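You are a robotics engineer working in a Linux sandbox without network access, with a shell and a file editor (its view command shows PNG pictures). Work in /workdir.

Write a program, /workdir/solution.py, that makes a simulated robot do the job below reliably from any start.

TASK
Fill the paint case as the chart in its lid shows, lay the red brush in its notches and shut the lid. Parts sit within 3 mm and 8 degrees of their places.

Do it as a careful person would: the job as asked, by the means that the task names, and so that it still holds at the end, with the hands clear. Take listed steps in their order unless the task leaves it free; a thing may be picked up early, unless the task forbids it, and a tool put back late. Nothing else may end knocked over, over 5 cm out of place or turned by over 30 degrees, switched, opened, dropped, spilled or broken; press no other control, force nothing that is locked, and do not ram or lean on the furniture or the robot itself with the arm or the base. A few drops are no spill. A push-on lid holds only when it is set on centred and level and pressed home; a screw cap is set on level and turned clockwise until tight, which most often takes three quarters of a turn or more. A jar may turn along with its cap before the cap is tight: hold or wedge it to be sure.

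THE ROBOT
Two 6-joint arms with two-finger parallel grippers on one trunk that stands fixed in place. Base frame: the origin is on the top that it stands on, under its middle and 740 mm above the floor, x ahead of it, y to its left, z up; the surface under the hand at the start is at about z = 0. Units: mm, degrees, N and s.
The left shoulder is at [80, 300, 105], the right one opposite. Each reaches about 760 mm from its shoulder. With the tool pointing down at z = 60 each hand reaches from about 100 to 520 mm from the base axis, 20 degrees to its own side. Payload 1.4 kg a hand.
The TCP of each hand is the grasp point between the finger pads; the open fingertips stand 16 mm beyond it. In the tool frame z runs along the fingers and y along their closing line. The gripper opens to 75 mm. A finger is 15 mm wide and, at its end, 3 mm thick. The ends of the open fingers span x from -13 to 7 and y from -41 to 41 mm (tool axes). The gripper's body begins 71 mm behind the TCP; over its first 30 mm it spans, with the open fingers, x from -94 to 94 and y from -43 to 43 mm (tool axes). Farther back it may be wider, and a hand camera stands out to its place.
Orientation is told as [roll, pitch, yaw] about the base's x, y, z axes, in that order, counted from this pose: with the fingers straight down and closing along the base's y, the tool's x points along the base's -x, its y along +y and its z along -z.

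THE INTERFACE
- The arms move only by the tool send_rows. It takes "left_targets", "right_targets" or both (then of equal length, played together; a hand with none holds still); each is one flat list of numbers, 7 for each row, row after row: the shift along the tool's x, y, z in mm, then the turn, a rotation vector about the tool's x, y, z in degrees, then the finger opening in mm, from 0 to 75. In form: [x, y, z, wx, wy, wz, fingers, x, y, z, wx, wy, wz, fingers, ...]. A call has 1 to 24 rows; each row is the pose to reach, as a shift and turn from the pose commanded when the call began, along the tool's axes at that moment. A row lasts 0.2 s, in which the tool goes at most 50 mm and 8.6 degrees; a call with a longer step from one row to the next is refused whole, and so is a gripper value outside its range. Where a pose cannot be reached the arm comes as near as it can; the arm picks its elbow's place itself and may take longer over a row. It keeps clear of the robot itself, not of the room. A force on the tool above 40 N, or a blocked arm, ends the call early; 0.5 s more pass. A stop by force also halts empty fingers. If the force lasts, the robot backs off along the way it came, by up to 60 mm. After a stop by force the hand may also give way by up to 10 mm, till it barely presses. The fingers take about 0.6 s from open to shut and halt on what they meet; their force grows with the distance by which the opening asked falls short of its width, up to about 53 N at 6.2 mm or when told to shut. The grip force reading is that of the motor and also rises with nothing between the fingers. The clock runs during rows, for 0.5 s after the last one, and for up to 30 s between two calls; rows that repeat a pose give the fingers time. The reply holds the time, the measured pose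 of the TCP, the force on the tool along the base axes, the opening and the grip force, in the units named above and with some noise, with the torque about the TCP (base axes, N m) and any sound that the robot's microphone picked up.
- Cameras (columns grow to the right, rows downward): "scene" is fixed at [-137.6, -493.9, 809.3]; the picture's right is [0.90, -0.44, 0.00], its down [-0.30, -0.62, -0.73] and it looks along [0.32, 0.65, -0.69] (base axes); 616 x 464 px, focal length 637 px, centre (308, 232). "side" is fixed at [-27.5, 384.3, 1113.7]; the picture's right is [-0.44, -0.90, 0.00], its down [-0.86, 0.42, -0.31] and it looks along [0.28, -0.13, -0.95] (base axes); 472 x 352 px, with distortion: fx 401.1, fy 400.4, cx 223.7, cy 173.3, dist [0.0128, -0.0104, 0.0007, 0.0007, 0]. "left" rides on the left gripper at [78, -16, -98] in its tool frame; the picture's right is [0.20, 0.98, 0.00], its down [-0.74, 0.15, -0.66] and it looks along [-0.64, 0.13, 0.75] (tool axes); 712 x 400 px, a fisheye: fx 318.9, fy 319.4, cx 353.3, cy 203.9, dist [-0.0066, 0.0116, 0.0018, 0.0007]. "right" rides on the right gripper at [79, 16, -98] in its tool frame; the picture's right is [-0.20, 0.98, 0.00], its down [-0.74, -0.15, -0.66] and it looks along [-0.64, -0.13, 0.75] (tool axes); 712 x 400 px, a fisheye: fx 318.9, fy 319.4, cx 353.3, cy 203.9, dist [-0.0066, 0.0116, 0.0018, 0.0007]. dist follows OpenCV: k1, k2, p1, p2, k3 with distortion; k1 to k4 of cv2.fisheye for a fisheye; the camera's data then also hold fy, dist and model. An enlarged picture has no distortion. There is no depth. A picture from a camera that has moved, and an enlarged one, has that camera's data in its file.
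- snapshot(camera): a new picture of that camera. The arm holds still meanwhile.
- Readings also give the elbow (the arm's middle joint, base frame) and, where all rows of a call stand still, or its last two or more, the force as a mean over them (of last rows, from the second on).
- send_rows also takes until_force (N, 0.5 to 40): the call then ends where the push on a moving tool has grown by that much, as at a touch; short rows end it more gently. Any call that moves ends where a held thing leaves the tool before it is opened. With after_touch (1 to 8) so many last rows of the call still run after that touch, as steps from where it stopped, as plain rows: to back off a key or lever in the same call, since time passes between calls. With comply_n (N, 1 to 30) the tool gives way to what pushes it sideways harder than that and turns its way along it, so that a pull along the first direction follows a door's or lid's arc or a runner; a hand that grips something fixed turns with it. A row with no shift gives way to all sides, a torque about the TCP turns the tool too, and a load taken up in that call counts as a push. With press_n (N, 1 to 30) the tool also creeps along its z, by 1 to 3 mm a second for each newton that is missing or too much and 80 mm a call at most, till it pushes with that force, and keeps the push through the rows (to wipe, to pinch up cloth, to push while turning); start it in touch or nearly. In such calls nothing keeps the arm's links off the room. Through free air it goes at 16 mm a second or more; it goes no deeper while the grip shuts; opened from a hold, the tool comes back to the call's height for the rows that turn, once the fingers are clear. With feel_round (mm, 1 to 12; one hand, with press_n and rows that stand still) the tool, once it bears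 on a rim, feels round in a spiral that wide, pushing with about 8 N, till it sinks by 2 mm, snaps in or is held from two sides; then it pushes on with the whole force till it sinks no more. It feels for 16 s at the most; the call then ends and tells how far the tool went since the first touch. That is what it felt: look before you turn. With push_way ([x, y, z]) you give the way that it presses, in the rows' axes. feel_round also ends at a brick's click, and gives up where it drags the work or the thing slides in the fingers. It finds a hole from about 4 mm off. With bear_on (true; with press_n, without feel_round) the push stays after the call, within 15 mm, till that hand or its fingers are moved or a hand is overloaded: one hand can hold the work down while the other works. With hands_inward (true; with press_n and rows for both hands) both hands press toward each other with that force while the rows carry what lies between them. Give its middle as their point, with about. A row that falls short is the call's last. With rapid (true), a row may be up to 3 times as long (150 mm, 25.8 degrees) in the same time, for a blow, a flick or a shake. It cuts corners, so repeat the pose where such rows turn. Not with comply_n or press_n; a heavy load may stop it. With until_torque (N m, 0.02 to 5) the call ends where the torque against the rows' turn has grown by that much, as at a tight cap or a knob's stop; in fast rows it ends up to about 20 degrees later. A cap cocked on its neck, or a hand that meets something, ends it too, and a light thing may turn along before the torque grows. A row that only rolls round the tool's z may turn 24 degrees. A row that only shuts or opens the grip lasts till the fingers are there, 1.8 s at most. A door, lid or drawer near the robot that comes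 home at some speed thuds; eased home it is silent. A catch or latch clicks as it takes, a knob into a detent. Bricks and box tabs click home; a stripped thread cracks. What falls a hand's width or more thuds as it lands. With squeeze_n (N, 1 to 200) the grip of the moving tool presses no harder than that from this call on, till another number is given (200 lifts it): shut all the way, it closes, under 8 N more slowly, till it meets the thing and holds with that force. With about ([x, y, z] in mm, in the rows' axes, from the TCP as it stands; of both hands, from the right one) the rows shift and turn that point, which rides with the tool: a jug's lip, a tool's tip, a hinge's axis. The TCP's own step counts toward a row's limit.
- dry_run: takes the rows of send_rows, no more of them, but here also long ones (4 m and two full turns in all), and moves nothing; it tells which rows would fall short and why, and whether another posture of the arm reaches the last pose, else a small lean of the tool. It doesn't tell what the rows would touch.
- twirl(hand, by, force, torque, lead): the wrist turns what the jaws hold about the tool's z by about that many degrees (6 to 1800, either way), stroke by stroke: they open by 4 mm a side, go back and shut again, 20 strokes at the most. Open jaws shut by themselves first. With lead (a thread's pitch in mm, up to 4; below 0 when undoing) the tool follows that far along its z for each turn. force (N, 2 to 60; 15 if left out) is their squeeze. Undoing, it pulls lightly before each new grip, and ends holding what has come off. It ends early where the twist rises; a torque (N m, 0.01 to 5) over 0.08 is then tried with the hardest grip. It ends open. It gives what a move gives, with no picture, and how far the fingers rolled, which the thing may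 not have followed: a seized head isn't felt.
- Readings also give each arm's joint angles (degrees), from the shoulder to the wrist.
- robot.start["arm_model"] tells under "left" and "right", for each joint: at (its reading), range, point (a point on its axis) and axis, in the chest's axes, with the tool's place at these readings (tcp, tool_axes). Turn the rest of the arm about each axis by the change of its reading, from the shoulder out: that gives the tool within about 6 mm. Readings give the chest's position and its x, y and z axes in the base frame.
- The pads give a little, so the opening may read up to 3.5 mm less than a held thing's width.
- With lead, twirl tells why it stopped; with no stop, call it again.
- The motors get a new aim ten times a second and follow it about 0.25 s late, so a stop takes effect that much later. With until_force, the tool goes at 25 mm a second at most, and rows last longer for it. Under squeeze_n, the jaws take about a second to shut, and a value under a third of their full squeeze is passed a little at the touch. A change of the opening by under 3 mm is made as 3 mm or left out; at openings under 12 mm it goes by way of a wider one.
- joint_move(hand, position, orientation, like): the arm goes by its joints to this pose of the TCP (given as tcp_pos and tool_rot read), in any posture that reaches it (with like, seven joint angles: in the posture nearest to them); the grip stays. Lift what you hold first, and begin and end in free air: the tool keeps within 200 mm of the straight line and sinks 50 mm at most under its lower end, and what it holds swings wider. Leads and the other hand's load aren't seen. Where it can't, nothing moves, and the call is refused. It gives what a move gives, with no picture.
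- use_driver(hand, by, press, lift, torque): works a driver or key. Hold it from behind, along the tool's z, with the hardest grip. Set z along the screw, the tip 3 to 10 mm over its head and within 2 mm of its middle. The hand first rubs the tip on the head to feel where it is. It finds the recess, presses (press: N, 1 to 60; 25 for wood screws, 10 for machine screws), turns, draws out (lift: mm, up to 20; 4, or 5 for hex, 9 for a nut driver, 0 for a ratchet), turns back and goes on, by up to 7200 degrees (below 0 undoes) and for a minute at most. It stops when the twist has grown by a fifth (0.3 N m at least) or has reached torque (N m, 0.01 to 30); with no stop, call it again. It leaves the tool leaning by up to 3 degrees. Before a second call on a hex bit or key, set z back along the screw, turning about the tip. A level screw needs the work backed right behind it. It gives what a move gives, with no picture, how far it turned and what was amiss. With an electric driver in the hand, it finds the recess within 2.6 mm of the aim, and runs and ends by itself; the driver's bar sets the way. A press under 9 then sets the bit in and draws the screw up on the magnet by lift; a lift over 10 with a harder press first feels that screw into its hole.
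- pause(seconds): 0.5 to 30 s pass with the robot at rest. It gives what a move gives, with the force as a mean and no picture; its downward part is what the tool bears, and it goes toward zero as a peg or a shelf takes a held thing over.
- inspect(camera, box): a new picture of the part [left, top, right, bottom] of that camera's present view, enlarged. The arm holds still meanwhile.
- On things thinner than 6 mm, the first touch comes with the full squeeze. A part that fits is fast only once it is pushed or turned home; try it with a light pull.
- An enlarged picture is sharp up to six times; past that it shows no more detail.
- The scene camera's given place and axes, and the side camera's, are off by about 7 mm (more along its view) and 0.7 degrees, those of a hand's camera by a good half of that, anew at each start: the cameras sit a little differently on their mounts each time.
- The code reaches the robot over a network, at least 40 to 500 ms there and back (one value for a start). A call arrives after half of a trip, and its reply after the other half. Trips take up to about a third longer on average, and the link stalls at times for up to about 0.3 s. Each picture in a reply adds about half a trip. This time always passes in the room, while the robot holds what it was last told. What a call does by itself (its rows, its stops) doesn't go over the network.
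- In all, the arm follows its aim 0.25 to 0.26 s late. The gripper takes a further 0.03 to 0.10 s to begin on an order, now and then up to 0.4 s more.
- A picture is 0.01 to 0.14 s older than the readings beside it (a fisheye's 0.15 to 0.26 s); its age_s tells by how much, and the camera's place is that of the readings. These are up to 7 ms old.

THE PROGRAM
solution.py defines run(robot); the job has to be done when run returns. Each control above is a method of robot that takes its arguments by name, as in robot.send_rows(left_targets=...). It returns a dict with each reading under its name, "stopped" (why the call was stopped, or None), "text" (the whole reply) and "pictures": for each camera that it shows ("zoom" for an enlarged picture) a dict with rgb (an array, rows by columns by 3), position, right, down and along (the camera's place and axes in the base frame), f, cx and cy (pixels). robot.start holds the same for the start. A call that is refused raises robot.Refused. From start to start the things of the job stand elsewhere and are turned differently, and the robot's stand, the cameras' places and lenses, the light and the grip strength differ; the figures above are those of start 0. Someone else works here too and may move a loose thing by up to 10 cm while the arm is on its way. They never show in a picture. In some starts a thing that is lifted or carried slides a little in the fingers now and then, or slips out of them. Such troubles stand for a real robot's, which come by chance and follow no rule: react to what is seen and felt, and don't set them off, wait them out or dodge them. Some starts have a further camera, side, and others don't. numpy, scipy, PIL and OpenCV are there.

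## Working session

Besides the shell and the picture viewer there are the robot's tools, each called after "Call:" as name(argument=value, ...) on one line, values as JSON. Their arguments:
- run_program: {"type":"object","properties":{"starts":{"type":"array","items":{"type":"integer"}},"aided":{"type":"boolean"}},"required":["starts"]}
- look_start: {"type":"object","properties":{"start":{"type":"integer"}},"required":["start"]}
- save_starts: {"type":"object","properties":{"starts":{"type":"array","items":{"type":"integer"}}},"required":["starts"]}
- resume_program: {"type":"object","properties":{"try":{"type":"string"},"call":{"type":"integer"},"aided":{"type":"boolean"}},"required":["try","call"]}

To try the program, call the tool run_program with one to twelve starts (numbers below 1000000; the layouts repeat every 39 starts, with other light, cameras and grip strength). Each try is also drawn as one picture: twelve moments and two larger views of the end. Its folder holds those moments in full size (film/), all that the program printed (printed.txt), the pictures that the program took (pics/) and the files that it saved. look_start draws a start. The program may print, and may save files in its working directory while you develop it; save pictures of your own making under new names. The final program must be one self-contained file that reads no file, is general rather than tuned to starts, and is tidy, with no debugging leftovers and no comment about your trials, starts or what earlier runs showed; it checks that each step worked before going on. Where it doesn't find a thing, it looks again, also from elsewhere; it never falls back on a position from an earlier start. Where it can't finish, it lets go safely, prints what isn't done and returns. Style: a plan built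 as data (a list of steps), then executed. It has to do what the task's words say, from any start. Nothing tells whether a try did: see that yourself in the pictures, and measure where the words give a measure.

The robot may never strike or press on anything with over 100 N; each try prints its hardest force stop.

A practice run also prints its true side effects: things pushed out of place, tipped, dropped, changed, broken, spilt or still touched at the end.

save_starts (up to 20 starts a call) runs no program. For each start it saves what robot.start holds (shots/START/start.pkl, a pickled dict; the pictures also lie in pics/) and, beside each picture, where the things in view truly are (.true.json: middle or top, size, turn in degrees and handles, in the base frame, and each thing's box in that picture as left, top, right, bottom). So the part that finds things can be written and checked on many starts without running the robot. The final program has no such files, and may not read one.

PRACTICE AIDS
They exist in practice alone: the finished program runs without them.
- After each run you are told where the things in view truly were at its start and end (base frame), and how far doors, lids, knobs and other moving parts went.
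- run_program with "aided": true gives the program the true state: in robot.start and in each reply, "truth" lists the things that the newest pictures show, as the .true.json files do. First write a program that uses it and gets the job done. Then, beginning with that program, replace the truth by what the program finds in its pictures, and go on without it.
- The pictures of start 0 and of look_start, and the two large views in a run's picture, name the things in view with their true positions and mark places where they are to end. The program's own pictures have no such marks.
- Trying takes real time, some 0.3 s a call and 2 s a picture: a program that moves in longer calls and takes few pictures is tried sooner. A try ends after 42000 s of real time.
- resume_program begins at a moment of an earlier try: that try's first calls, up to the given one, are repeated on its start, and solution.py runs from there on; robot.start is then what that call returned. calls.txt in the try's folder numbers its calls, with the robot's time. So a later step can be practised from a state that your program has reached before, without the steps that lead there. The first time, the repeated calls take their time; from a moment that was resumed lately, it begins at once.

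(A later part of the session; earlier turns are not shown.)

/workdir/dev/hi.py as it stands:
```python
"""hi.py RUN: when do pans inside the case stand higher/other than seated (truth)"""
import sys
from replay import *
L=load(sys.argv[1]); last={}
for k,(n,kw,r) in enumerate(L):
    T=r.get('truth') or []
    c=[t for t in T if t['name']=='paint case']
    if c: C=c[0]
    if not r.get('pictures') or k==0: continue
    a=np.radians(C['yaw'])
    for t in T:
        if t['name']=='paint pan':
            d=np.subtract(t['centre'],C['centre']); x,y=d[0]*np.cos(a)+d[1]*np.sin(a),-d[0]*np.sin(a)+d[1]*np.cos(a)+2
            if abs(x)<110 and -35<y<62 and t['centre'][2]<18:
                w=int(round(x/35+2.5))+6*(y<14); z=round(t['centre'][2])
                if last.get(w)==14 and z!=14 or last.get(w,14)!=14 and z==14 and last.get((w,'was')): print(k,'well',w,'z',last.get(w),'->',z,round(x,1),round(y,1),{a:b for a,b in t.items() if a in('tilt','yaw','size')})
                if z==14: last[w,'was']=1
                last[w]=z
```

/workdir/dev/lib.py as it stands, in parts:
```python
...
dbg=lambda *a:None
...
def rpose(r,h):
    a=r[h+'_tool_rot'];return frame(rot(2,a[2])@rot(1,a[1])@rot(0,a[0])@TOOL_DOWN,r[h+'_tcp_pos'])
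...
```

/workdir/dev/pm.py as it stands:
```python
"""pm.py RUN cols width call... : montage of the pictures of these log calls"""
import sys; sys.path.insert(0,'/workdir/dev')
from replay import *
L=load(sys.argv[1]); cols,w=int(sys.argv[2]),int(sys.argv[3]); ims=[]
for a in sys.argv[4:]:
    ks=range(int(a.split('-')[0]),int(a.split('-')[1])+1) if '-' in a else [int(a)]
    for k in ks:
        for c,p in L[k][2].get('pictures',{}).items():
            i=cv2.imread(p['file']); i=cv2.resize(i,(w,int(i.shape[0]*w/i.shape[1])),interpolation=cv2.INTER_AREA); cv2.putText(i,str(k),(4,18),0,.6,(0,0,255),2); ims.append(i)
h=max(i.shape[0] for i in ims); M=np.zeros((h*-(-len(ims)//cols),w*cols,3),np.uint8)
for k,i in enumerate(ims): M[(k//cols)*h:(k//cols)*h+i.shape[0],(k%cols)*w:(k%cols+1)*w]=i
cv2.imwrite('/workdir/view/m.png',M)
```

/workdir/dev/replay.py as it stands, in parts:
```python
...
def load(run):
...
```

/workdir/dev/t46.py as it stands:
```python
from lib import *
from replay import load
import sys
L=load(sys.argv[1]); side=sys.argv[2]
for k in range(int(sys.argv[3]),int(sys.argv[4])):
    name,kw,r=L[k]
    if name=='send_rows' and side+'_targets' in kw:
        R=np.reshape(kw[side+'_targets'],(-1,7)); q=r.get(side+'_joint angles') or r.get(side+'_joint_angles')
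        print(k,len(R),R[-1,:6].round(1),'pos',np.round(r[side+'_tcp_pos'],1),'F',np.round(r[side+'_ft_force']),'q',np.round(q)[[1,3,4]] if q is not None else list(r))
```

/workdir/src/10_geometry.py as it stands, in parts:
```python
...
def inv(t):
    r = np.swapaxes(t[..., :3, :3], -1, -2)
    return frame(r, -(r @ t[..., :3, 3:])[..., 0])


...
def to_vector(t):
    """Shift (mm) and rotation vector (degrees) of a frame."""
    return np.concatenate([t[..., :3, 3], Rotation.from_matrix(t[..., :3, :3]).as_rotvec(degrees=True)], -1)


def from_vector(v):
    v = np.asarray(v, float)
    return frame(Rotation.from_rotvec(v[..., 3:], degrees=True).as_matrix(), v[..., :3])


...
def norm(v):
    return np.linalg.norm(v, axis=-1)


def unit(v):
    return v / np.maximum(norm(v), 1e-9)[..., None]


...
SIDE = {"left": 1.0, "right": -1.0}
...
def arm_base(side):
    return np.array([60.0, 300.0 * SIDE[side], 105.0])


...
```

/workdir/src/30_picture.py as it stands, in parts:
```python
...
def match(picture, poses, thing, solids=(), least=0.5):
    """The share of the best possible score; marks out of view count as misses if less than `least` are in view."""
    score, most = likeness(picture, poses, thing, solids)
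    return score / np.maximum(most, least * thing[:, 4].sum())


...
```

```bash
cd /workdir/dev; OMP_NUM_THREADS=1 python pm.py 34_119 3 520 352 355 382 407 450 477 >/dev/null 2>&1; OMP_NUM_THREADS=1 python t46.py 34_119 right 351 355 | cut -c1-150; for r in 134 100 117 118 120 125 126 127; do echo $r; python hi.py 34_$r; done; for r in 115 113 60 83 65 46 92 64; do echo $r; python hi.py 33_$r; done
```

```text
351 22 [-5.   5.   6.4  8.4  5.5  0.4] pos [231.5 137.8  37.8] F [-4. -6. -1.] q [42. 69. 65.]
353 2 [0. 0. 0. 0. 0. 0.] pos [230.2 135.5  37.2] F [2. 3. 1.] q [43. 69. 66.]
354 6 [  7.1  -0.4 -31.2  -0.    0.   -0. ] pos [227.9 131.2  66.7] F [ 3.  6. -0.] q [42. 64. 74.]
134
100
117
118
120
125
126
127
115
113
60
83
65
46
315 well 6 z 14 -> 15 -87.1 -14.2 {'size': [24.0, 36.0, 15.0], 'yaw': 149.0, 'tilt': 2}
318 well 6 z 15 -> 14 -87.1 -14.2 {'size': [24.0, 36.0, 15.0], 'yaw': 149.0, 'tilt': 0}
92
64
```

View /workdir/view/m.png

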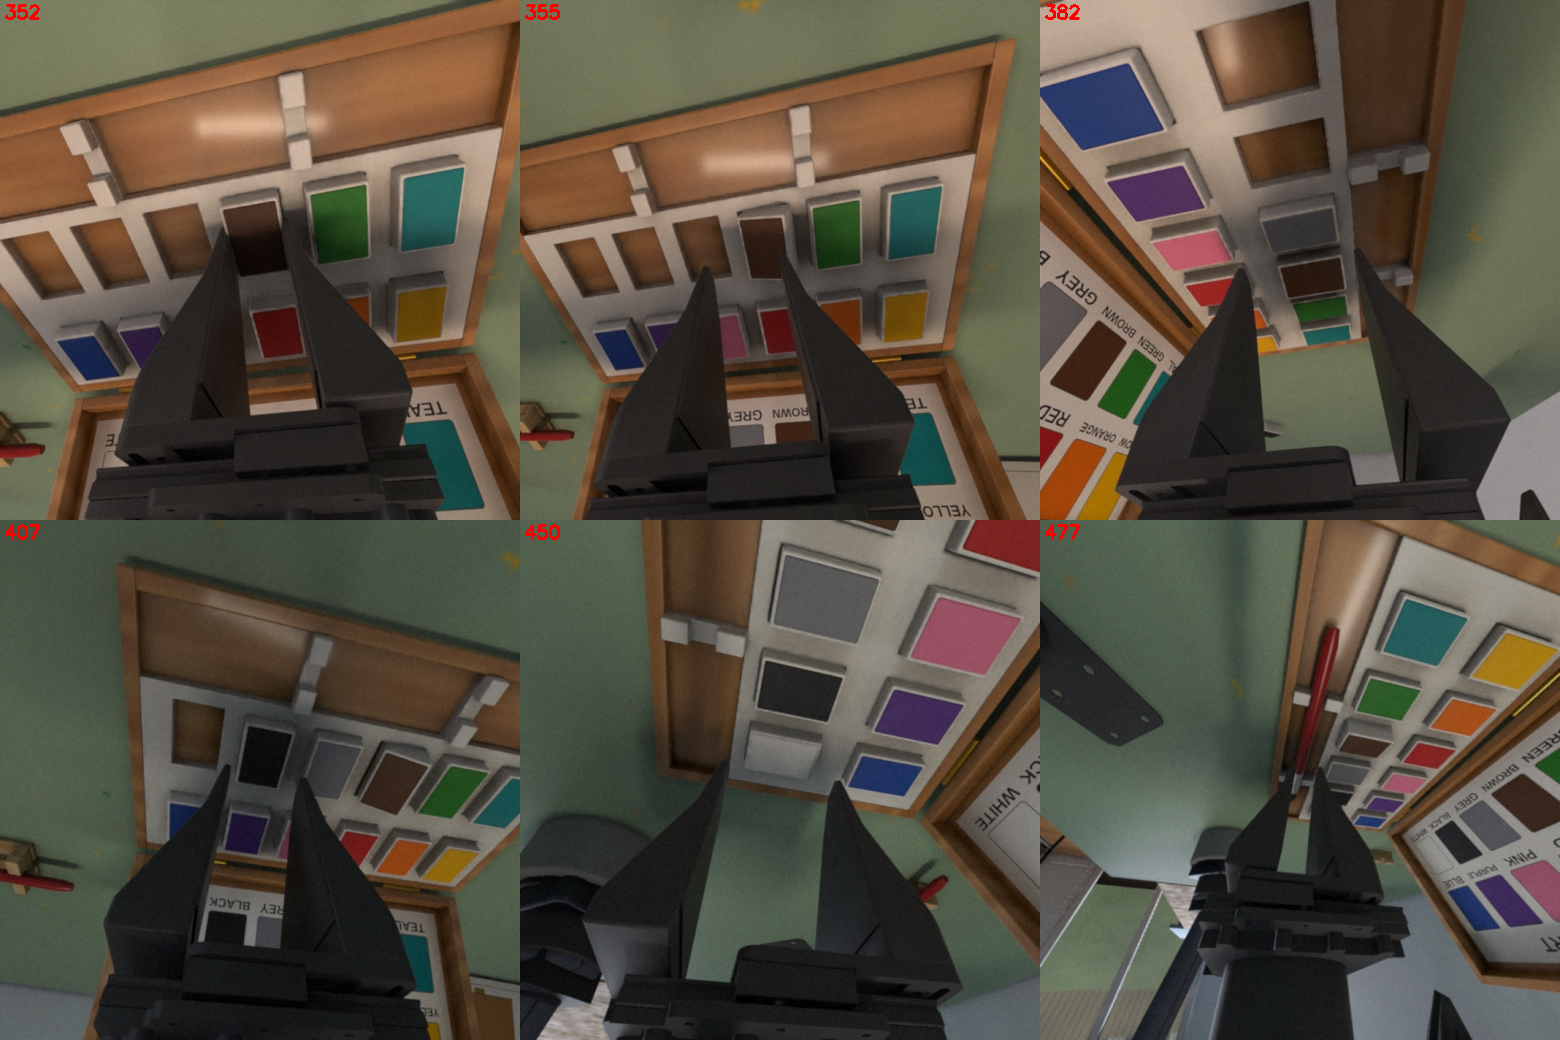

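```bash
cd /workdir/dev; cat > t54.py <<'E'
import sys,re,glob
from replay import *
from lib import *
rows=[]
for d in sorted(glob.glob('/workdir/runs/03[34]_*')):
    L=pickle.load(open(d+'/log.pkl','rb')); sent={s:rpose(L[0][2],s) for s in SIDE}; S=[dict(sent)]; Rd=[dict(sent)]
    for n,kw,r in L[1:]:
        rd=dict(Rd[-1])
        if n=='send_rows':
            for s in SIDE:
                if s+'_targets' in kw:
                    sent[s]=sent[s]@from_vector(kw[s+'_targets'][-7:-1]); rd[s]=rpose(r,s); lag=to_vector(inv(rd[s])@sent[s])
                    if r['stopped'] or norm(lag[:3])>25 or norm(lag[3:])>8: sent[s]=rd[s]
        S.append(dict(sent)); Rd.append(rd)
    hover=None
    for l in open(d+'/dbg.txt'):
        m=re.match(r'\[(\d+).*gaps .*held \[.*\] ?(sunk)?',l)
        if m and not m[2]: hover=int(m[1])
        m2=re.match(r'\[(\d+).*\]  +let_go (\w+) (\S+)',l)
        if m2 and m2[3] in('31.0','48.0') and hover and int(m2[1])-hover<25:
            k,s=int(m2[1]),m2[2]; p=Rd[k][s][:3,3]; rad=unit((p-arm_base(s))*(1,1,0)); B=np.array([rad,np.cross((0,0,1),rad),(0,0,1)])
            lag=lambda j:B@(S[j][s]-Rd[j][s])[:3,3]
            rows.append(np.r_[lag(hover),lag(k),B@(Rd[k+1][s][:3,3]-p),B@(Rd[k+2][s][:3,3]-p),B@(S[k+2][s]-S[k][s])[:3,3],norm((p-arm_base(s))[:2])]); hover=None
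R=np.array(rows); print(len(R))
for n,i in(('lag hover',0),('lag sunk',3),('open move',6),('lift move',9),('lift cmd',12)): print(n,R[:,i:i+3].mean(0),R[:,i:i+3].std(0))
for ax,n in((0,'radial'),(1,'tangential')):
    A=np.c_[R[:,3+ax],R[:,ax],np.ones(len(R))]; y=R[:,9+ax]; c=np.linalg.lstsq(A,y,rcond=None)[0]; print(n,'lift = a*lag_sunk+b*lag_hover+c',c,'res',(y-A@c).std(),'raw',np.sqrt((y**2).mean()),'max',abs(y).max())
    y2=y-c[0]*(R[:,3+ax]-R[:,ax]); print('   after restoring hover lag: mean %.1f rms %.1f'%(y2.mean(),np.sqrt((y2**2).mean())),'; after zeroing: mean %.1f rms %.1f'%((y-c[0]*R[:,3+ax]).mean(),np.sqrt(((y-c[0]*R[:,3+ax])**2).mean())))
E
OMP_NUM_THREADS=1 python t54.py
```

```text
215
lag hover [ 1.06 -0.17  1.31] [0.6  0.81 0.95]
lag sunk [-1.66 -0.38 -1.72] [1.54 2.   1.05]
open move [-0.1  -0.15 -0.12] [1.2  0.89 0.58]
lift move [-1.53 -0.36 28.81] [1.63 1.43 1.54]
lift cmd [-0.14 -0.   31.97] [0.21 0.03 0.55]
radial lift = a*lag_sunk+b*lag_hover+c [ 0.97 -0.06  0.15] res 0.6674061229987702 raw 2.2329601742123106 max 7.458390305101999
   after restoring hover lag: mean 1.1 rms 1.4 ; after zeroing: mean 0.1 rms 0.7
tangential lift = a*lag_sunk+b*lag_hover+c [ 0.64 -0.11 -0.14] res 0.6447269401869936 raw 1.4709055982578847 max 7.796903199424451
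   after restoring hover lag: mean -0.2 rms 0.8 ; after zeroing: mean -0.1 rms 0.7
```

```bash
cd /workdir; wc -l src/*.py; ls runs 2>/dev/null | tail -3; ls
```

```text
   341 src/10_geometry.py
   144 src/20_space.py
   289 src/30_picture.py
   148 src/40_models.py
    82 src/45_table.py
   268 src/47_find.py
   240 src/50_arm.py
   215 src/52_parts.py
   255 src/55_scene.py
   173 src/60_job.py
   453 src/62_carry.py
   187 src/64_lid.py
   300 src/70_survey.py
  3095 total
034_start126
034_start127
034_start134
dev
pics
runs
shots
solution.py
src
start0
view
```

```bash
cd /workdir; cat src/62_carry.py
```

```text
# ---------------------------------------------------------------------------
# Choosing how to move a part
# ---------------------------------------------------------------------------

STANDOFF, LOOKING_HEIGHT = (60.0, 35.0), 16.0
# From lower than this a hand's camera sees the wells too flat.
GRAZING = 62.0


@dataclass
class Move:
    rating: float
    arm: Arm
    grip: Grip
    goal: np.ndarray


def rate_stops(space, tools, reserve=1.0):
    """How well a hand can come down to each tool frame, by its clearance and its joints' room; -inf if not at all."""
    stops = np.array([shift(z=z) @ tools for z in (0.0, 7.0, STANDOFF[-1])])
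    room = space.room(stops).min(0)
    ratings = np.full(len(tools), -np.inf)
    worth = np.flatnonzero(room > 2.5 + 1.5 * reserve)
    if len(worth):
        down, low, high = space.gaps(stops[:, worth]).reshape(3, -1)
        gap = np.minimum(low, high)
        reach = norm(tools[worth, :2, 3] - arm_base(space.side)[:2])
        rating = np.minimum(gap, 9) + 0.4 * np.minimum(room[worth], 14) - 0.008 * reach - 2 * np.maximum(4 - gap, 0)
        ratings[worth] = np.where(np.minimum(down + 1.2, gap) > 1.5 * reserve, rating - space.dislike(tools[worth]), -np.inf)
    return ratings


def release_opening(width):
    """Between two seated pans of a row, and beside the brush, the fingers have little room."""
    return width + (12.0 if width == PAN[1] else NARROW_GAPE)


def free_arms(rig):
    """Each arm that may pick something up, with where the other one will be meanwhile."""
    for arm in rig.arms.values():
        mate = rig.arms[other(arm.side)]
        if arm.at_lid is None:
            yield arm, rig.berth(mate) if mate.at_lid is None else mate.at_lid


def rate_grips(rig, arm, other_at, part, grips, poses, letting_go=False):
    """For each grip and each pose of the part, how well the hand can stand there."""
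    openings = np.array([release_opening(grip.width) if letting_go else grip.opening for grip in grips])
    tools = np.reshape([grip.squared if letting_go else grip.tool for grip in grips], (-1, 1, 4, 4))
    tools = np.reshape(poses, (1, -1, 4, 4)) @ tools
    ratings = np.where(letting_go & ((tools @ arm.mount)[..., 2, 3] < GRAZING), -10.0, 0.0)
    for opening in set(openings):
        some = tools[openings == opening]
        rate = partial(rate_stops, rig.space(arm, opening, part, other_at, loaded=False))
        ratings[openings == opening] += scored(rate, some.reshape(-1, 4, 4), 300).reshape(some.shape[:2])
    return ratings


def best_first(ratings, things):
    return [(ratings[k], things[k]) for k in np.argsort(-ratings) if ratings[k] > -np.inf]


def ways_to_pick(rig, part, makeshift=False):
    """For each free arm: the other arm's place, and the rated grips by which it can take the part, best first."""
    grips = part.grips(part.pose) + (part.makeshift_grips() if makeshift else [])
    tools = shift(z=LOOKING_HEIGHT) @ part.pose @ np.array([grip.tool for grip in grips])
    for arm, other_at in free_arms(rig):
        hidden = ~in_sight(np.tile(part.pose[:3, 3], (len(grips), 1)), (tools @ arm.mount)[:, :3, 3], rig.scene.lid_blocks())
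        ratings = rate_grips(rig, arm, other_at, part, grips, part.pose)[:, 0] + [grip.liking for grip in grips]
        yield arm, other_at, best_first(ratings - 8 * hidden, grips)


def best_grip(rig, part, makeshift=False):
    return max((rated[0][0] for _, _, rated in ways_to_pick(rig, part, makeshift) if rated), default=-np.inf)


def best_move(rig, part, goals, likings=0.0, most_grips=99, makeshift=False):
    """The best way in which one hand can bring a part to one of the goals, or None."""
    found = []
    for arm, other_at, rated in ways_to_pick(rig, part, makeshift):
        if rated and len(goals):
            picks, grips = zip(*rated[:most_grips])
            ratings = np.c_[list(picks)] + rate_grips(rig, arm, other_at, part, grips, goals, letting_go=True) + likings
            i, j = np.unravel_index(ratings.argmax(), ratings.shape)
            found += [Move(ratings[i, j], arm, grips[i], goals[j])] if ratings[i, j] > -np.inf else []
    return max(found, key=lambda move: move.rating, default=None)


def free_spots(rig, part, pose, count=100):
    """Frames, and their likings, at which to let a part that is posed so go on bare table, well away from everything."""
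    scene, table = rig.scene, rig.scene.table
    x, y, yaw = rig.rng.uniform((100, -450, 0), (520, 450, 360), (2000, 3)).T
    spots = frame(rot(2, yaw), np.column_stack([x, y, 0 * x]))
    points = apply(spots, part.BALLS[::2, :3])
    gaps = [o.distance(points) for o in scene.low_blocks(part) + FOOT_PLATES]
    gaps += [o.distance(points) - 50 for o in POSTS + [table]] + [table.at(table.to_edge, points) - 50]
    gaps += [o.distance(points + (0, 0, z)) - 45 for o in lid_blocks(scene.case, LID_OPEN) for z in (0, 150)]
    spots = spots[(np.min(gaps, (0, 2)) > 24) & table.at(table.bare, spots[:, :3, 3])]
    distances = norm(spots[:, :3, 3] - (pose[:3, 3] + (280, 0, 0)) / 2)
    spots = spots[np.argsort(distances * rig.rng.uniform(0.3, 1, len(spots)))[:count]]
    stances, likings = part.ways_to_lie(pose)
    return (spots[:, None] @ stances).reshape(-1, 4, 4), np.tile(likings, len(spots))


def move_aside(rig, part, goals=None, least=-np.inf):
    """A move to a free spot, or None. If there are goals, a move rated over `least` has to lead on to one of them."""
    if part.tumbled:
        return best_move(rig, part, *free_spots(rig, part, part.pose, 40))
    spots, likings = free_spots(rig, part, part.pose)
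    if goals is not None:
        grips, onward = part.grips(part.on_table(part.pose)), np.full(len(spots), -np.inf)
        for arm, other_at in free_arms(rig):
            ratings = rate_grips(rig, arm, other_at, part, grips, goals, letting_go=True).max(1)
            for rating, grip in best_first(ratings + [grip.liking for grip in grips], grips)[:8]:
                onward = np.maximum(onward, rating + rate_grips(rig, arm, other_at, part, [grip], spots)[0])
        spots, likings = spots[onward > least], 1.5 * onward[onward > least]
    return best_move(rig, part, spots, likings, 6, makeshift=best_grip(rig, part) < 4)


# ---------------------------------------------------------------------------
# Picking up and putting down
# ---------------------------------------------------------------------------

def raised(rig, arm, tool, opening, heights, without=None):
    """The tool frame lifted by the first of the heights that leaves it room."""
    tools = np.array([shift(z=z) @ tool for z in heights])
    space = rig.space(arm, opening, without)
    room = np.minimum(space.gaps(tools), 2 * space.room(tools))
    return tools[np.argmax(np.minimum(room, 10) - 0.01 * np.arange(len(tools)))]


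def look_closely(rig, arm, part):
    """Measure a lying part from near by; gives its frame as this hand sees it."""
    picture = arm.look(apply(part.pose, (0, 0, 8)), 145 if isinstance(part, Pan) else 260)
    fit = part.locate(picture)
    if fit is None:
        rig.scene.lose(part, part.pose)
        raise Moved(f"the {part.NAME}")
    if isinstance(part, Pan):
        colour = pan_colour(picture, fit.pose) if stance_of(fit.pose) == UPRIGHT else None
        dbg('colour', np.array2string(colour, precision=2) if colour is not None else None, np.array2string(part.colour, precision=2), picture.sharpness(fit.pose[:3, 3]))  #D
        part.readings += [] if colour is None else [(picture.sharpness(fit.pose[:3, 3]), colour)]
        if part.stands:
            arm.learn(picture, fit, is_case=False)
    return fit.pose


def pick(rig, part, move, still_wanted=lambda: True):
    arm, grip, scene = move.arm, move.grip, rig.scene
    mate, opening = rig.arms[other(arm.side)], grip.opening
    if mate.at_lid is None:
        rig.park(mate)
    planned, case = part.pose, scene.case
    rig.travel(arm, raised(rig, arm, planned @ grip.tool, opening, STANDOFF), opening, wary=near_lid(scene, planned))
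    rig.glance(arm)
    if part not in scene.pans + [scene.brush] or shifted(planned, part.pose, 180) or not still_wanted():
        raise Moved(f"the {part.NAME}")
    if shifted(case, scene.case):
        raise Moved("the case")
    if abs(wrap(yaw_of(part.pose) - yaw_of(planned))) > 90:
        if isinstance(part, Brush):
            raise Moved("the brush")
        part.pose = part.pose @ HALF_TURN
    if part.doubt > 10:
        pose = look_closely(rig, arm, part)
        part.pose, part.doubt = level(pose, part.pose[2, 3]) if tilt_of(part.pose) < 1 else pose, 5.0
        turn = norm(to_vector(inv(planned) @ part.pose)[3:])
        gap = rig.space(arm, opening, part).gaps(part.pose @ grip.tool)[0]
        if gap < -1.5 or 25 < turn < 155:
            raise Moved(f"the {part.NAME}")
    arm.settle(shift(z=LOOKING_HEIGHT) @ part.pose @ grip.tool)
    pose = look_closely(rig, arm, part)
    dbg('close', to_vector(inv(part.pose) @ pose), arm.offsets)  #D
    if not still_wanted():
        raise Setback("the pan is not of the colour that it seemed")
    aim = pose @ grip.tool @ inv(arm.tool) @ arm.aim
    arm.settle(shift(z=LOOKING_HEIGHT) @ aim)
    arm.move(aim, pace=0.6)
    dbg('down', to_vector(inv(pose @ grip.tool) @ arm.tool))  #D
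    arm.move(opening=0, squeeze_n=part.SQUEEZE)
    if not grip.width - 4 < arm.width < max(grip.width + 2, opening - 8):
        arm.move(opening=opening)
        raise Setback(f"the fingers did not close on the {part.NAME}")
    arm.load = Load(part, inv(arm.tool) @ pose, arm.width)
    scene.take_up(part)
    arm.move(raised(rig, arm, arm.aim, arm.width, (33.0, 25.0)), pace=1.2)


def near_lid(scene, pose):
    return min(box.distance(pose[:3, 3] + (0, 0, 100)) for box in scene.lid_blocks()) < 170


def look_at_load(arm, measure=True):
    """A close picture with the held part marked as hidden in it, after finding anew how that sits in the fingers."""
    load = arm.load
    picture = arm.look(arm.tool[:3, 3], 190 if isinstance(load.part, Pan) else 260)
    if measure:
        load.find(picture, arm.tool)
    arm.hide_load(picture, 0.7)
    return picture


def let_go(rig, arm, opening):
    """Open the fingers and lift them clear."""
    load, arm.load = arm.load, None
    load.part.pose, load.part.doubt = arm.tool @ load.held, 12.0
    arm.move(opening=opening)
    arm.move([shift(z=12) @ arm.aim, raised(rig, arm, arm.aim, opening, (32.0, 24.0))], pace=0.8)


def places_to_set_down(rig, arm):
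    """Frames on free spots for the held part; tipped about the fingers' closing line, if it cannot be held level."""
    load, space = arm.load, rig.space(arm, arm.width + GAPE, loaded=False)
    level_spots, likings = free_spots(rig, load.part, arm.tool @ load.held, 200)
    for tilt in (0, 15, -15, 30, -30):
        spots = level_spots @ frame(rot(load.closing.argmax(), tilt))
        before, after = (apply(poses, load.part.BALLS[:, :3])[..., 2].min(-1) for poses in (level_spots, spots))
        spots[:, 2, 3] += before - after
        tools = shift(z=1) @ spots @ inv(load.held)
        ratings = scored(partial(rate_stops, space), tools) + likings - 0.02 * norm(tools[:, :3, 3] - arm.tool[:3, 3])
        yield from (spot for _, spot in best_first(ratings, spots)[:20:5])


def set_down(rig, arm, *wanted):
    """Stand the held part on the table: at a wanted frame if the way there is clear, else on any free spot."""
    for goal in itertools.chain(wanted, places_to_set_down(rig, arm)):
        with suppress(Blocked):
            rig.travel(arm, raised(rig, arm, goal @ inv(arm.load.held), arm.width, (33.0, 25.0)))
            break
    else:
        raise Setback(f"there is no free spot for the {arm.load.part.NAME}")
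    part, tool = arm.load.part, goal @ inv(arm.load.held)
    with suppress(Awkward):
        look_at_load(arm)
    points, floor = apply(arm.load.held, part.BALLS[:, :3]), apply(goal, part.BALLS[:, :3])[:, 2].min()
    heights = apply(tool, points)[:, 2]
    arm.move(shift(z=floor + 5 - heights.min()) @ tool, pace=0.8)
    arm.lower(points[heights < heights.min() + 1].mean(0), floor - 1.0, np.array([0, 0, 1.0]))
    let_go(rig, arm, arm.width + GAPE)
    part.pose = part.on_table(part.pose)
    rig.glance(arm)


def put_aside(rig, part, move):
    pick(rig, part, move)
    set_down(rig, move.arm, move.goal)


# ---------------------------------------------------------------------------
# Putting parts into the case
# ---------------------------------------------------------------------------

def measure_case(rig, arm, picture):
    """The case's frame as this hand sees it in a close picture."""
    scene = rig.scene
    fit = (find_case(picture, scene.case[None], NEAR_STAGES, scene.filled, scene.lid)
           or fit_case(picture, scene.case, scene.filled, scene.lid))
    if fit is None:
        raise Moved("the case")
    arm.learn(picture, fit, is_case=True)
    scene.place_case(fit.pose, 4.0)
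    return fit.pose


def approach(rig, arm, goals):
    """Bring the held part over the one of the goals (in the case's frame) that suits its grip, and give that goal."""
    scene, held = rig.scene, arm.load.held
    rig.park(rig.arms[other(arm.side)])
    ratings = rate_stops(rig.space(arm, arm.width + 3, loaded=False), shift(z=2) @ scene.case @ goals @ inv(held), 0)
    if ratings.max() == -np.inf:
        raise Awkward(f"the {arm.load.part.NAME} cannot be put in as it is held")
    goal, case = goals[ratings.argmax()], scene.case
    rig.travel(arm, raised(rig, arm, case @ goal @ inv(held), arm.width, (30.0, 24.0)), wary=True)
    rig.glance(arm)
    if shifted(case, scene.case):
        raise Moved("the case")
    return goal


def settle_load(rig, arm, aim, *way):
    """A part that has slid in the fingers may call for a pose that the hand cannot take."""
    if rig.space(arm, arm.width, loaded=False).gaps(aim)[0] < -6:
        raise Awkward(f"the {arm.load.part.NAME} cannot be put in as it is held")
    arm.settle(aim, *way)


class Seating:
    """A held pan on its way into a well, which leaves it only half a millimetre a side.

    The pan is tilted, its low corner dipped into the well and slid into the well's corner; then it can go down.
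    gaps are from the low corner to the well's two walls, height is that corner's over the tray;
    drift is how much the gaps grow, through the arm's play, while the pan is levelled.
    """

    TILT, HOVER_GAP, DIP = (4.5, 6.0), 3.0, -1.6

    def __init__(self, rig, arm, well):
        self.rig, self.arm, self.mouth = rig, arm, shift(*WELLS[well], TRAY_Z)
        self.place = rig.scene.case @ self.mouth
        self.signs, self.drift = max(grid((1, -1), (1, -1)), key=self.rate_corner), np.zeros(2)

    @property
    def corner(self):
        return np.r_[self.signs * PAN[:2] / 2, 0]

    def rate_corner(self, signs):
        """The corner toward the arm's base is best, unless the tilted hand would come near the lid."""
        self.signs, arm = signs, self.arm
        tool = self.place @ self.posed(self.HOVER_GAP, 8.0) @ inv(arm.load.gripped)
        space = self.rig.space(arm, arm.width, loaded=False)
        return min(space.gaps(tool)[0], space.room(tool), 5) + 0.8 * signs @ np.sign(apply(inv(self.place), arm_base(arm.side))[:2])

    def measure(self, sunk=False):
        """A sunk pan's lower edges are hidden, so its place in the hand is then taken as it was."""
        arm = self.arm
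        self.place = measure_case(self.rig, arm, look_at_load(arm, not sunk)) @ self.mouth
        self.pan = inv(self.place) @ arm.tool @ arm.load.held
        low = apply(self.pan, self.corner)
        self.gaps, self.height = WELL_HALF - self.signs * low[:2], low[2]
        dbg('gaps', self.gaps, 'h %.1f' % low[2], 'pan', to_vector(self.pan), 'held', to_vector(arm.load.held)[:3], 'sunk' * sunk)  #D

    def posed(self, gaps, height, tilt=1.0):
        r = rot(1, self.TILT[1] * tilt * self.signs[0]) @ rot(0, -self.TILT[0] * tilt * self.signs[1])
        return frame(r, np.r_[self.signs * (np.array(WELL_HALF) - gaps), height]) @ shift(*-self.corner)

    def aim_for(self, pan):
        """The aim that moves the pan from where it was measured to this frame."""
        return self.place @ pan @ inv(self.place @ self.pan) @ self.arm.aim

    def hover(self):
        self.measure()
        for n in range(7):
            wanted = self.posed(self.HOVER_GAP, 4.0 if self.height < 12 else 6.0)
            aim = between(self.arm.aim, self.aim_for(wanted), [1.0 if n < 2 else 0.7])[0]
            settle_load(self.rig, self.arm, aim, self.place[:3, :3] @ np.r_[3 * self.signs, -6])
            self.measure()
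            turn = to_vector(inv(wanted) @ self.pan)[3:]
            if (np.abs(self.gaps - self.HOVER_GAP).max() < 1.8 and 1 < self.height < 9
                    and abs(turn[2]) < 0.6 and norm(turn) < 1.8):
                break

    def slide(self):
        """Whether the low corner got into the well's corner. A gap that pushes do not close is put down to the eye."""
        up = self.place[:3, 2]
        self.arm.lower(apply(self.arm.load.held, self.corner), self.place[:3, 3] @ up + self.DIP, up)
        step, seen = np.r_[self.signs * (self.gaps + 2.8), 0], [np.inf] * 2
        for n in range(5):
            self.arm.move(shift(*self.place[:3, :3] @ step) @ self.arm.aim, pace=0.2)
            self.measure(sunk=True)
            seen.append(self.gaps)
            if self.gaps.min() < (-2.2 if self.height < -1.0 else -0.9):
                break
            if (self.gaps < np.where(seen[n] - self.gaps < 0.3, 3.0, 0.75 + 0.15 * n)).all() and self.height < -0.6:
                return True
            step = np.r_[self.signs * (self.gaps + 0.8) * (self.gaps > 0.6), np.clip(self.DIP - self.height, -2, 1)]
        return False

    def sink(self, wiggle):
        """Whether the pan went down, as far as the fingertips let it. On the way it turns to and fro by wiggle."""
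        gaps, drift = self.gaps, self.drift
        stages = ((-0.6 * drift, -4.5, 0.8, 1), (0.2 - drift, -5, 0.65, -1), (0.6 - drift, -6, 0.4, 0.6),
                  (1 - drift, -7, 0.1, 0))
        self.arm.move([self.aim_for(self.posed(gaps + ease, height, tilt) @ flat(0, 0, wiggle * turn))
                       for ease, height, tilt, turn in stages], pace=0.25)
        self.measure(sunk=True)
        self.drift, depth = np.clip(drift + 0.8 * (self.gaps - gaps), -3, 6), -self.pan[2, 3]
        tips = apply(inv(self.arm.load.held), grid((TIP_FRONT, TIP_BACK), (0,), (TIP_Z,)))[:, 2].min()
        return depth > np.clip(tips - 2.5, 0.8, 2.5) and np.abs(self.pan[:2, 3]).max() < max(3.0, depth + 0.5)


def seat_pan(rig, arm, well):
    if approach(rig, arm, well_goals(well))[0, 0] < 0:
        arm.load.gripped = arm.load.gripped @ HALF_TURN
    seating = Seating(rig, arm, well)
    for wiggle in (0.0, 2.0, -2.0, 3.0):
        seating.hover()
        if seating.slide() and seating.sink(wiggle):
            break
        arm.move(shift(z=14) @ arm.tool, pace=0.5)
    else:
        raise Awkward("the pan did not go into its well")
    part = arm.load.part
    let_go(rig, arm, release_opening(PAN[np.abs(arm.load.held[1, :2]).argmax()]))
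    confirm_seat(rig, arm, part, well)


def confirm_seat(rig, arm, pan, well):
    """See that the pan sits in its well, and that those beside it still do."""
    scene = rig.scene
    scene.seat(pan, well)
    picture = arm.look(apply(scene.case, SEATS[well, :3, 3]), 190)
    try:
        case = measure_case(rig, arm, picture)
    except Moved:
        scene.unseat(well, SEATS[well])
        raise
    for k in list(scene.filled):
        top = apply(case @ SEATS[k], loop(*PAN[:2] / 2, PAN[2], 4))
        if k == well or picture.shows(picture.pixels(top)).all() and picture.sharpness(top).mean() > 2.4:
            pose = find_lodged_pan(picture, case, SEATS[k])
            dbg('lodged', k, None if pose is None else to_vector(inv(SEATS[k]) @ pose))  #D
            paint = None if pose is None else pan_colour(picture, case @ pose)
            dbg('  paint gap %.1f' % colour_gap(paint, scene.filled[k].colour)) if paint is not None and k == well else None  #D
            if k == well and (pose is None or paint is not None and colour_gap(paint, pan.colour) > 9):
                scene.lose(scene.filled.pop(k), scene.case @ SEATS[k])
            elif pose is not None and not sits(pose, SEATS[k]):
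                scene.unseat(k, pose)
    if well not in scene.filled:
        raise Setback("the pan does not sit in its well")


def lay_in_notches(rig, arm):
    scene, brush = rig.scene, arm.load.part
    goal = approach(rig, arm, BRUSH_GOALS)
    height = 14.0
    for _ in range(8):
        place = measure_case(rig, arm, look_at_load(arm)) @ goal
        off = inv(place) @ arm.tool @ arm.load.held
        ends = apply(off, [(-NOTCH_X, 0, 0), (NOTCH_X, 0, 0)])
        dbg('brush off', to_vector(off), 'held', to_vector(arm.load.held)[:3])  #D
        if abs(off[0, 3]) < 1.2 and np.abs(ends[:, 1]).max() < 1.5 and np.ptp(ends[:, 2]) < 2.5 and off[2, 3] < 11:
            break
        upright = frame(rot(0, np.degrees(np.arctan2(off[2, 1], off[2, 2]))), (0, 0, height))
        settle_load(rig, arm, place @ upright @ inv(place @ off) @ arm.aim)
        height = 8.5
    arm.lower(arm.load.held[:3, 3], (place[:3, 3] + 0.5 * place[:3, 2]) @ place[:3, 2], place[:3, 2])
    let_go(rig, arm, release_opening(2 * BRUSH_RADIUS))
    brush.pose = scene.case @ goal
    confirm_brush(rig, arm)


def confirm_brush(rig, arm):
    scene, brush = rig.scene, rig.scene.brush
    picture = arm.look(brush.pose[:3, 3], 260)
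    fit = brush.locate(picture)
    if fit is None:
        scene.lose(brush, brush.pose)
        raise Setback("the brush is not seen in its notches")
    seen, hidden = inv(picture.pose) @ fit.pose, picture.hidden.copy()
    picture.hide(apply(seen, brush_block(HERE, 1.0).corners()))
    case, picture.hidden = measure_case(rig, arm, picture), hidden
    free = inv(case) @ picture.pose @ seen
    lowered = inv(case) @ picture.at_height(case @ free, (case @ BRUSH_GOALS[0])[2, 3])
    fit = fit_brush(picture, case @ level(lowered, LAID_Z), 3.0, 0.3)
    laid = free if fit is None else inv(case) @ fit.pose
    brush.pose = scene.case @ level(laid, LAID_Z)
    dbg('laid', to_vector(free), to_vector(laid))  #D
    scene.brush_laid = (norm(laid[:2, 3] - (0, NOTCH_Y)) < 2.2 and abs(yaw_of(laid)) < 3
                        and abs(laid[2, 3] - LAID_Z) < 4 and tilt_of(laid) < 3.5)
    if not scene.brush_laid:
        raise Setback("the brush does not lie right in its notches")
```

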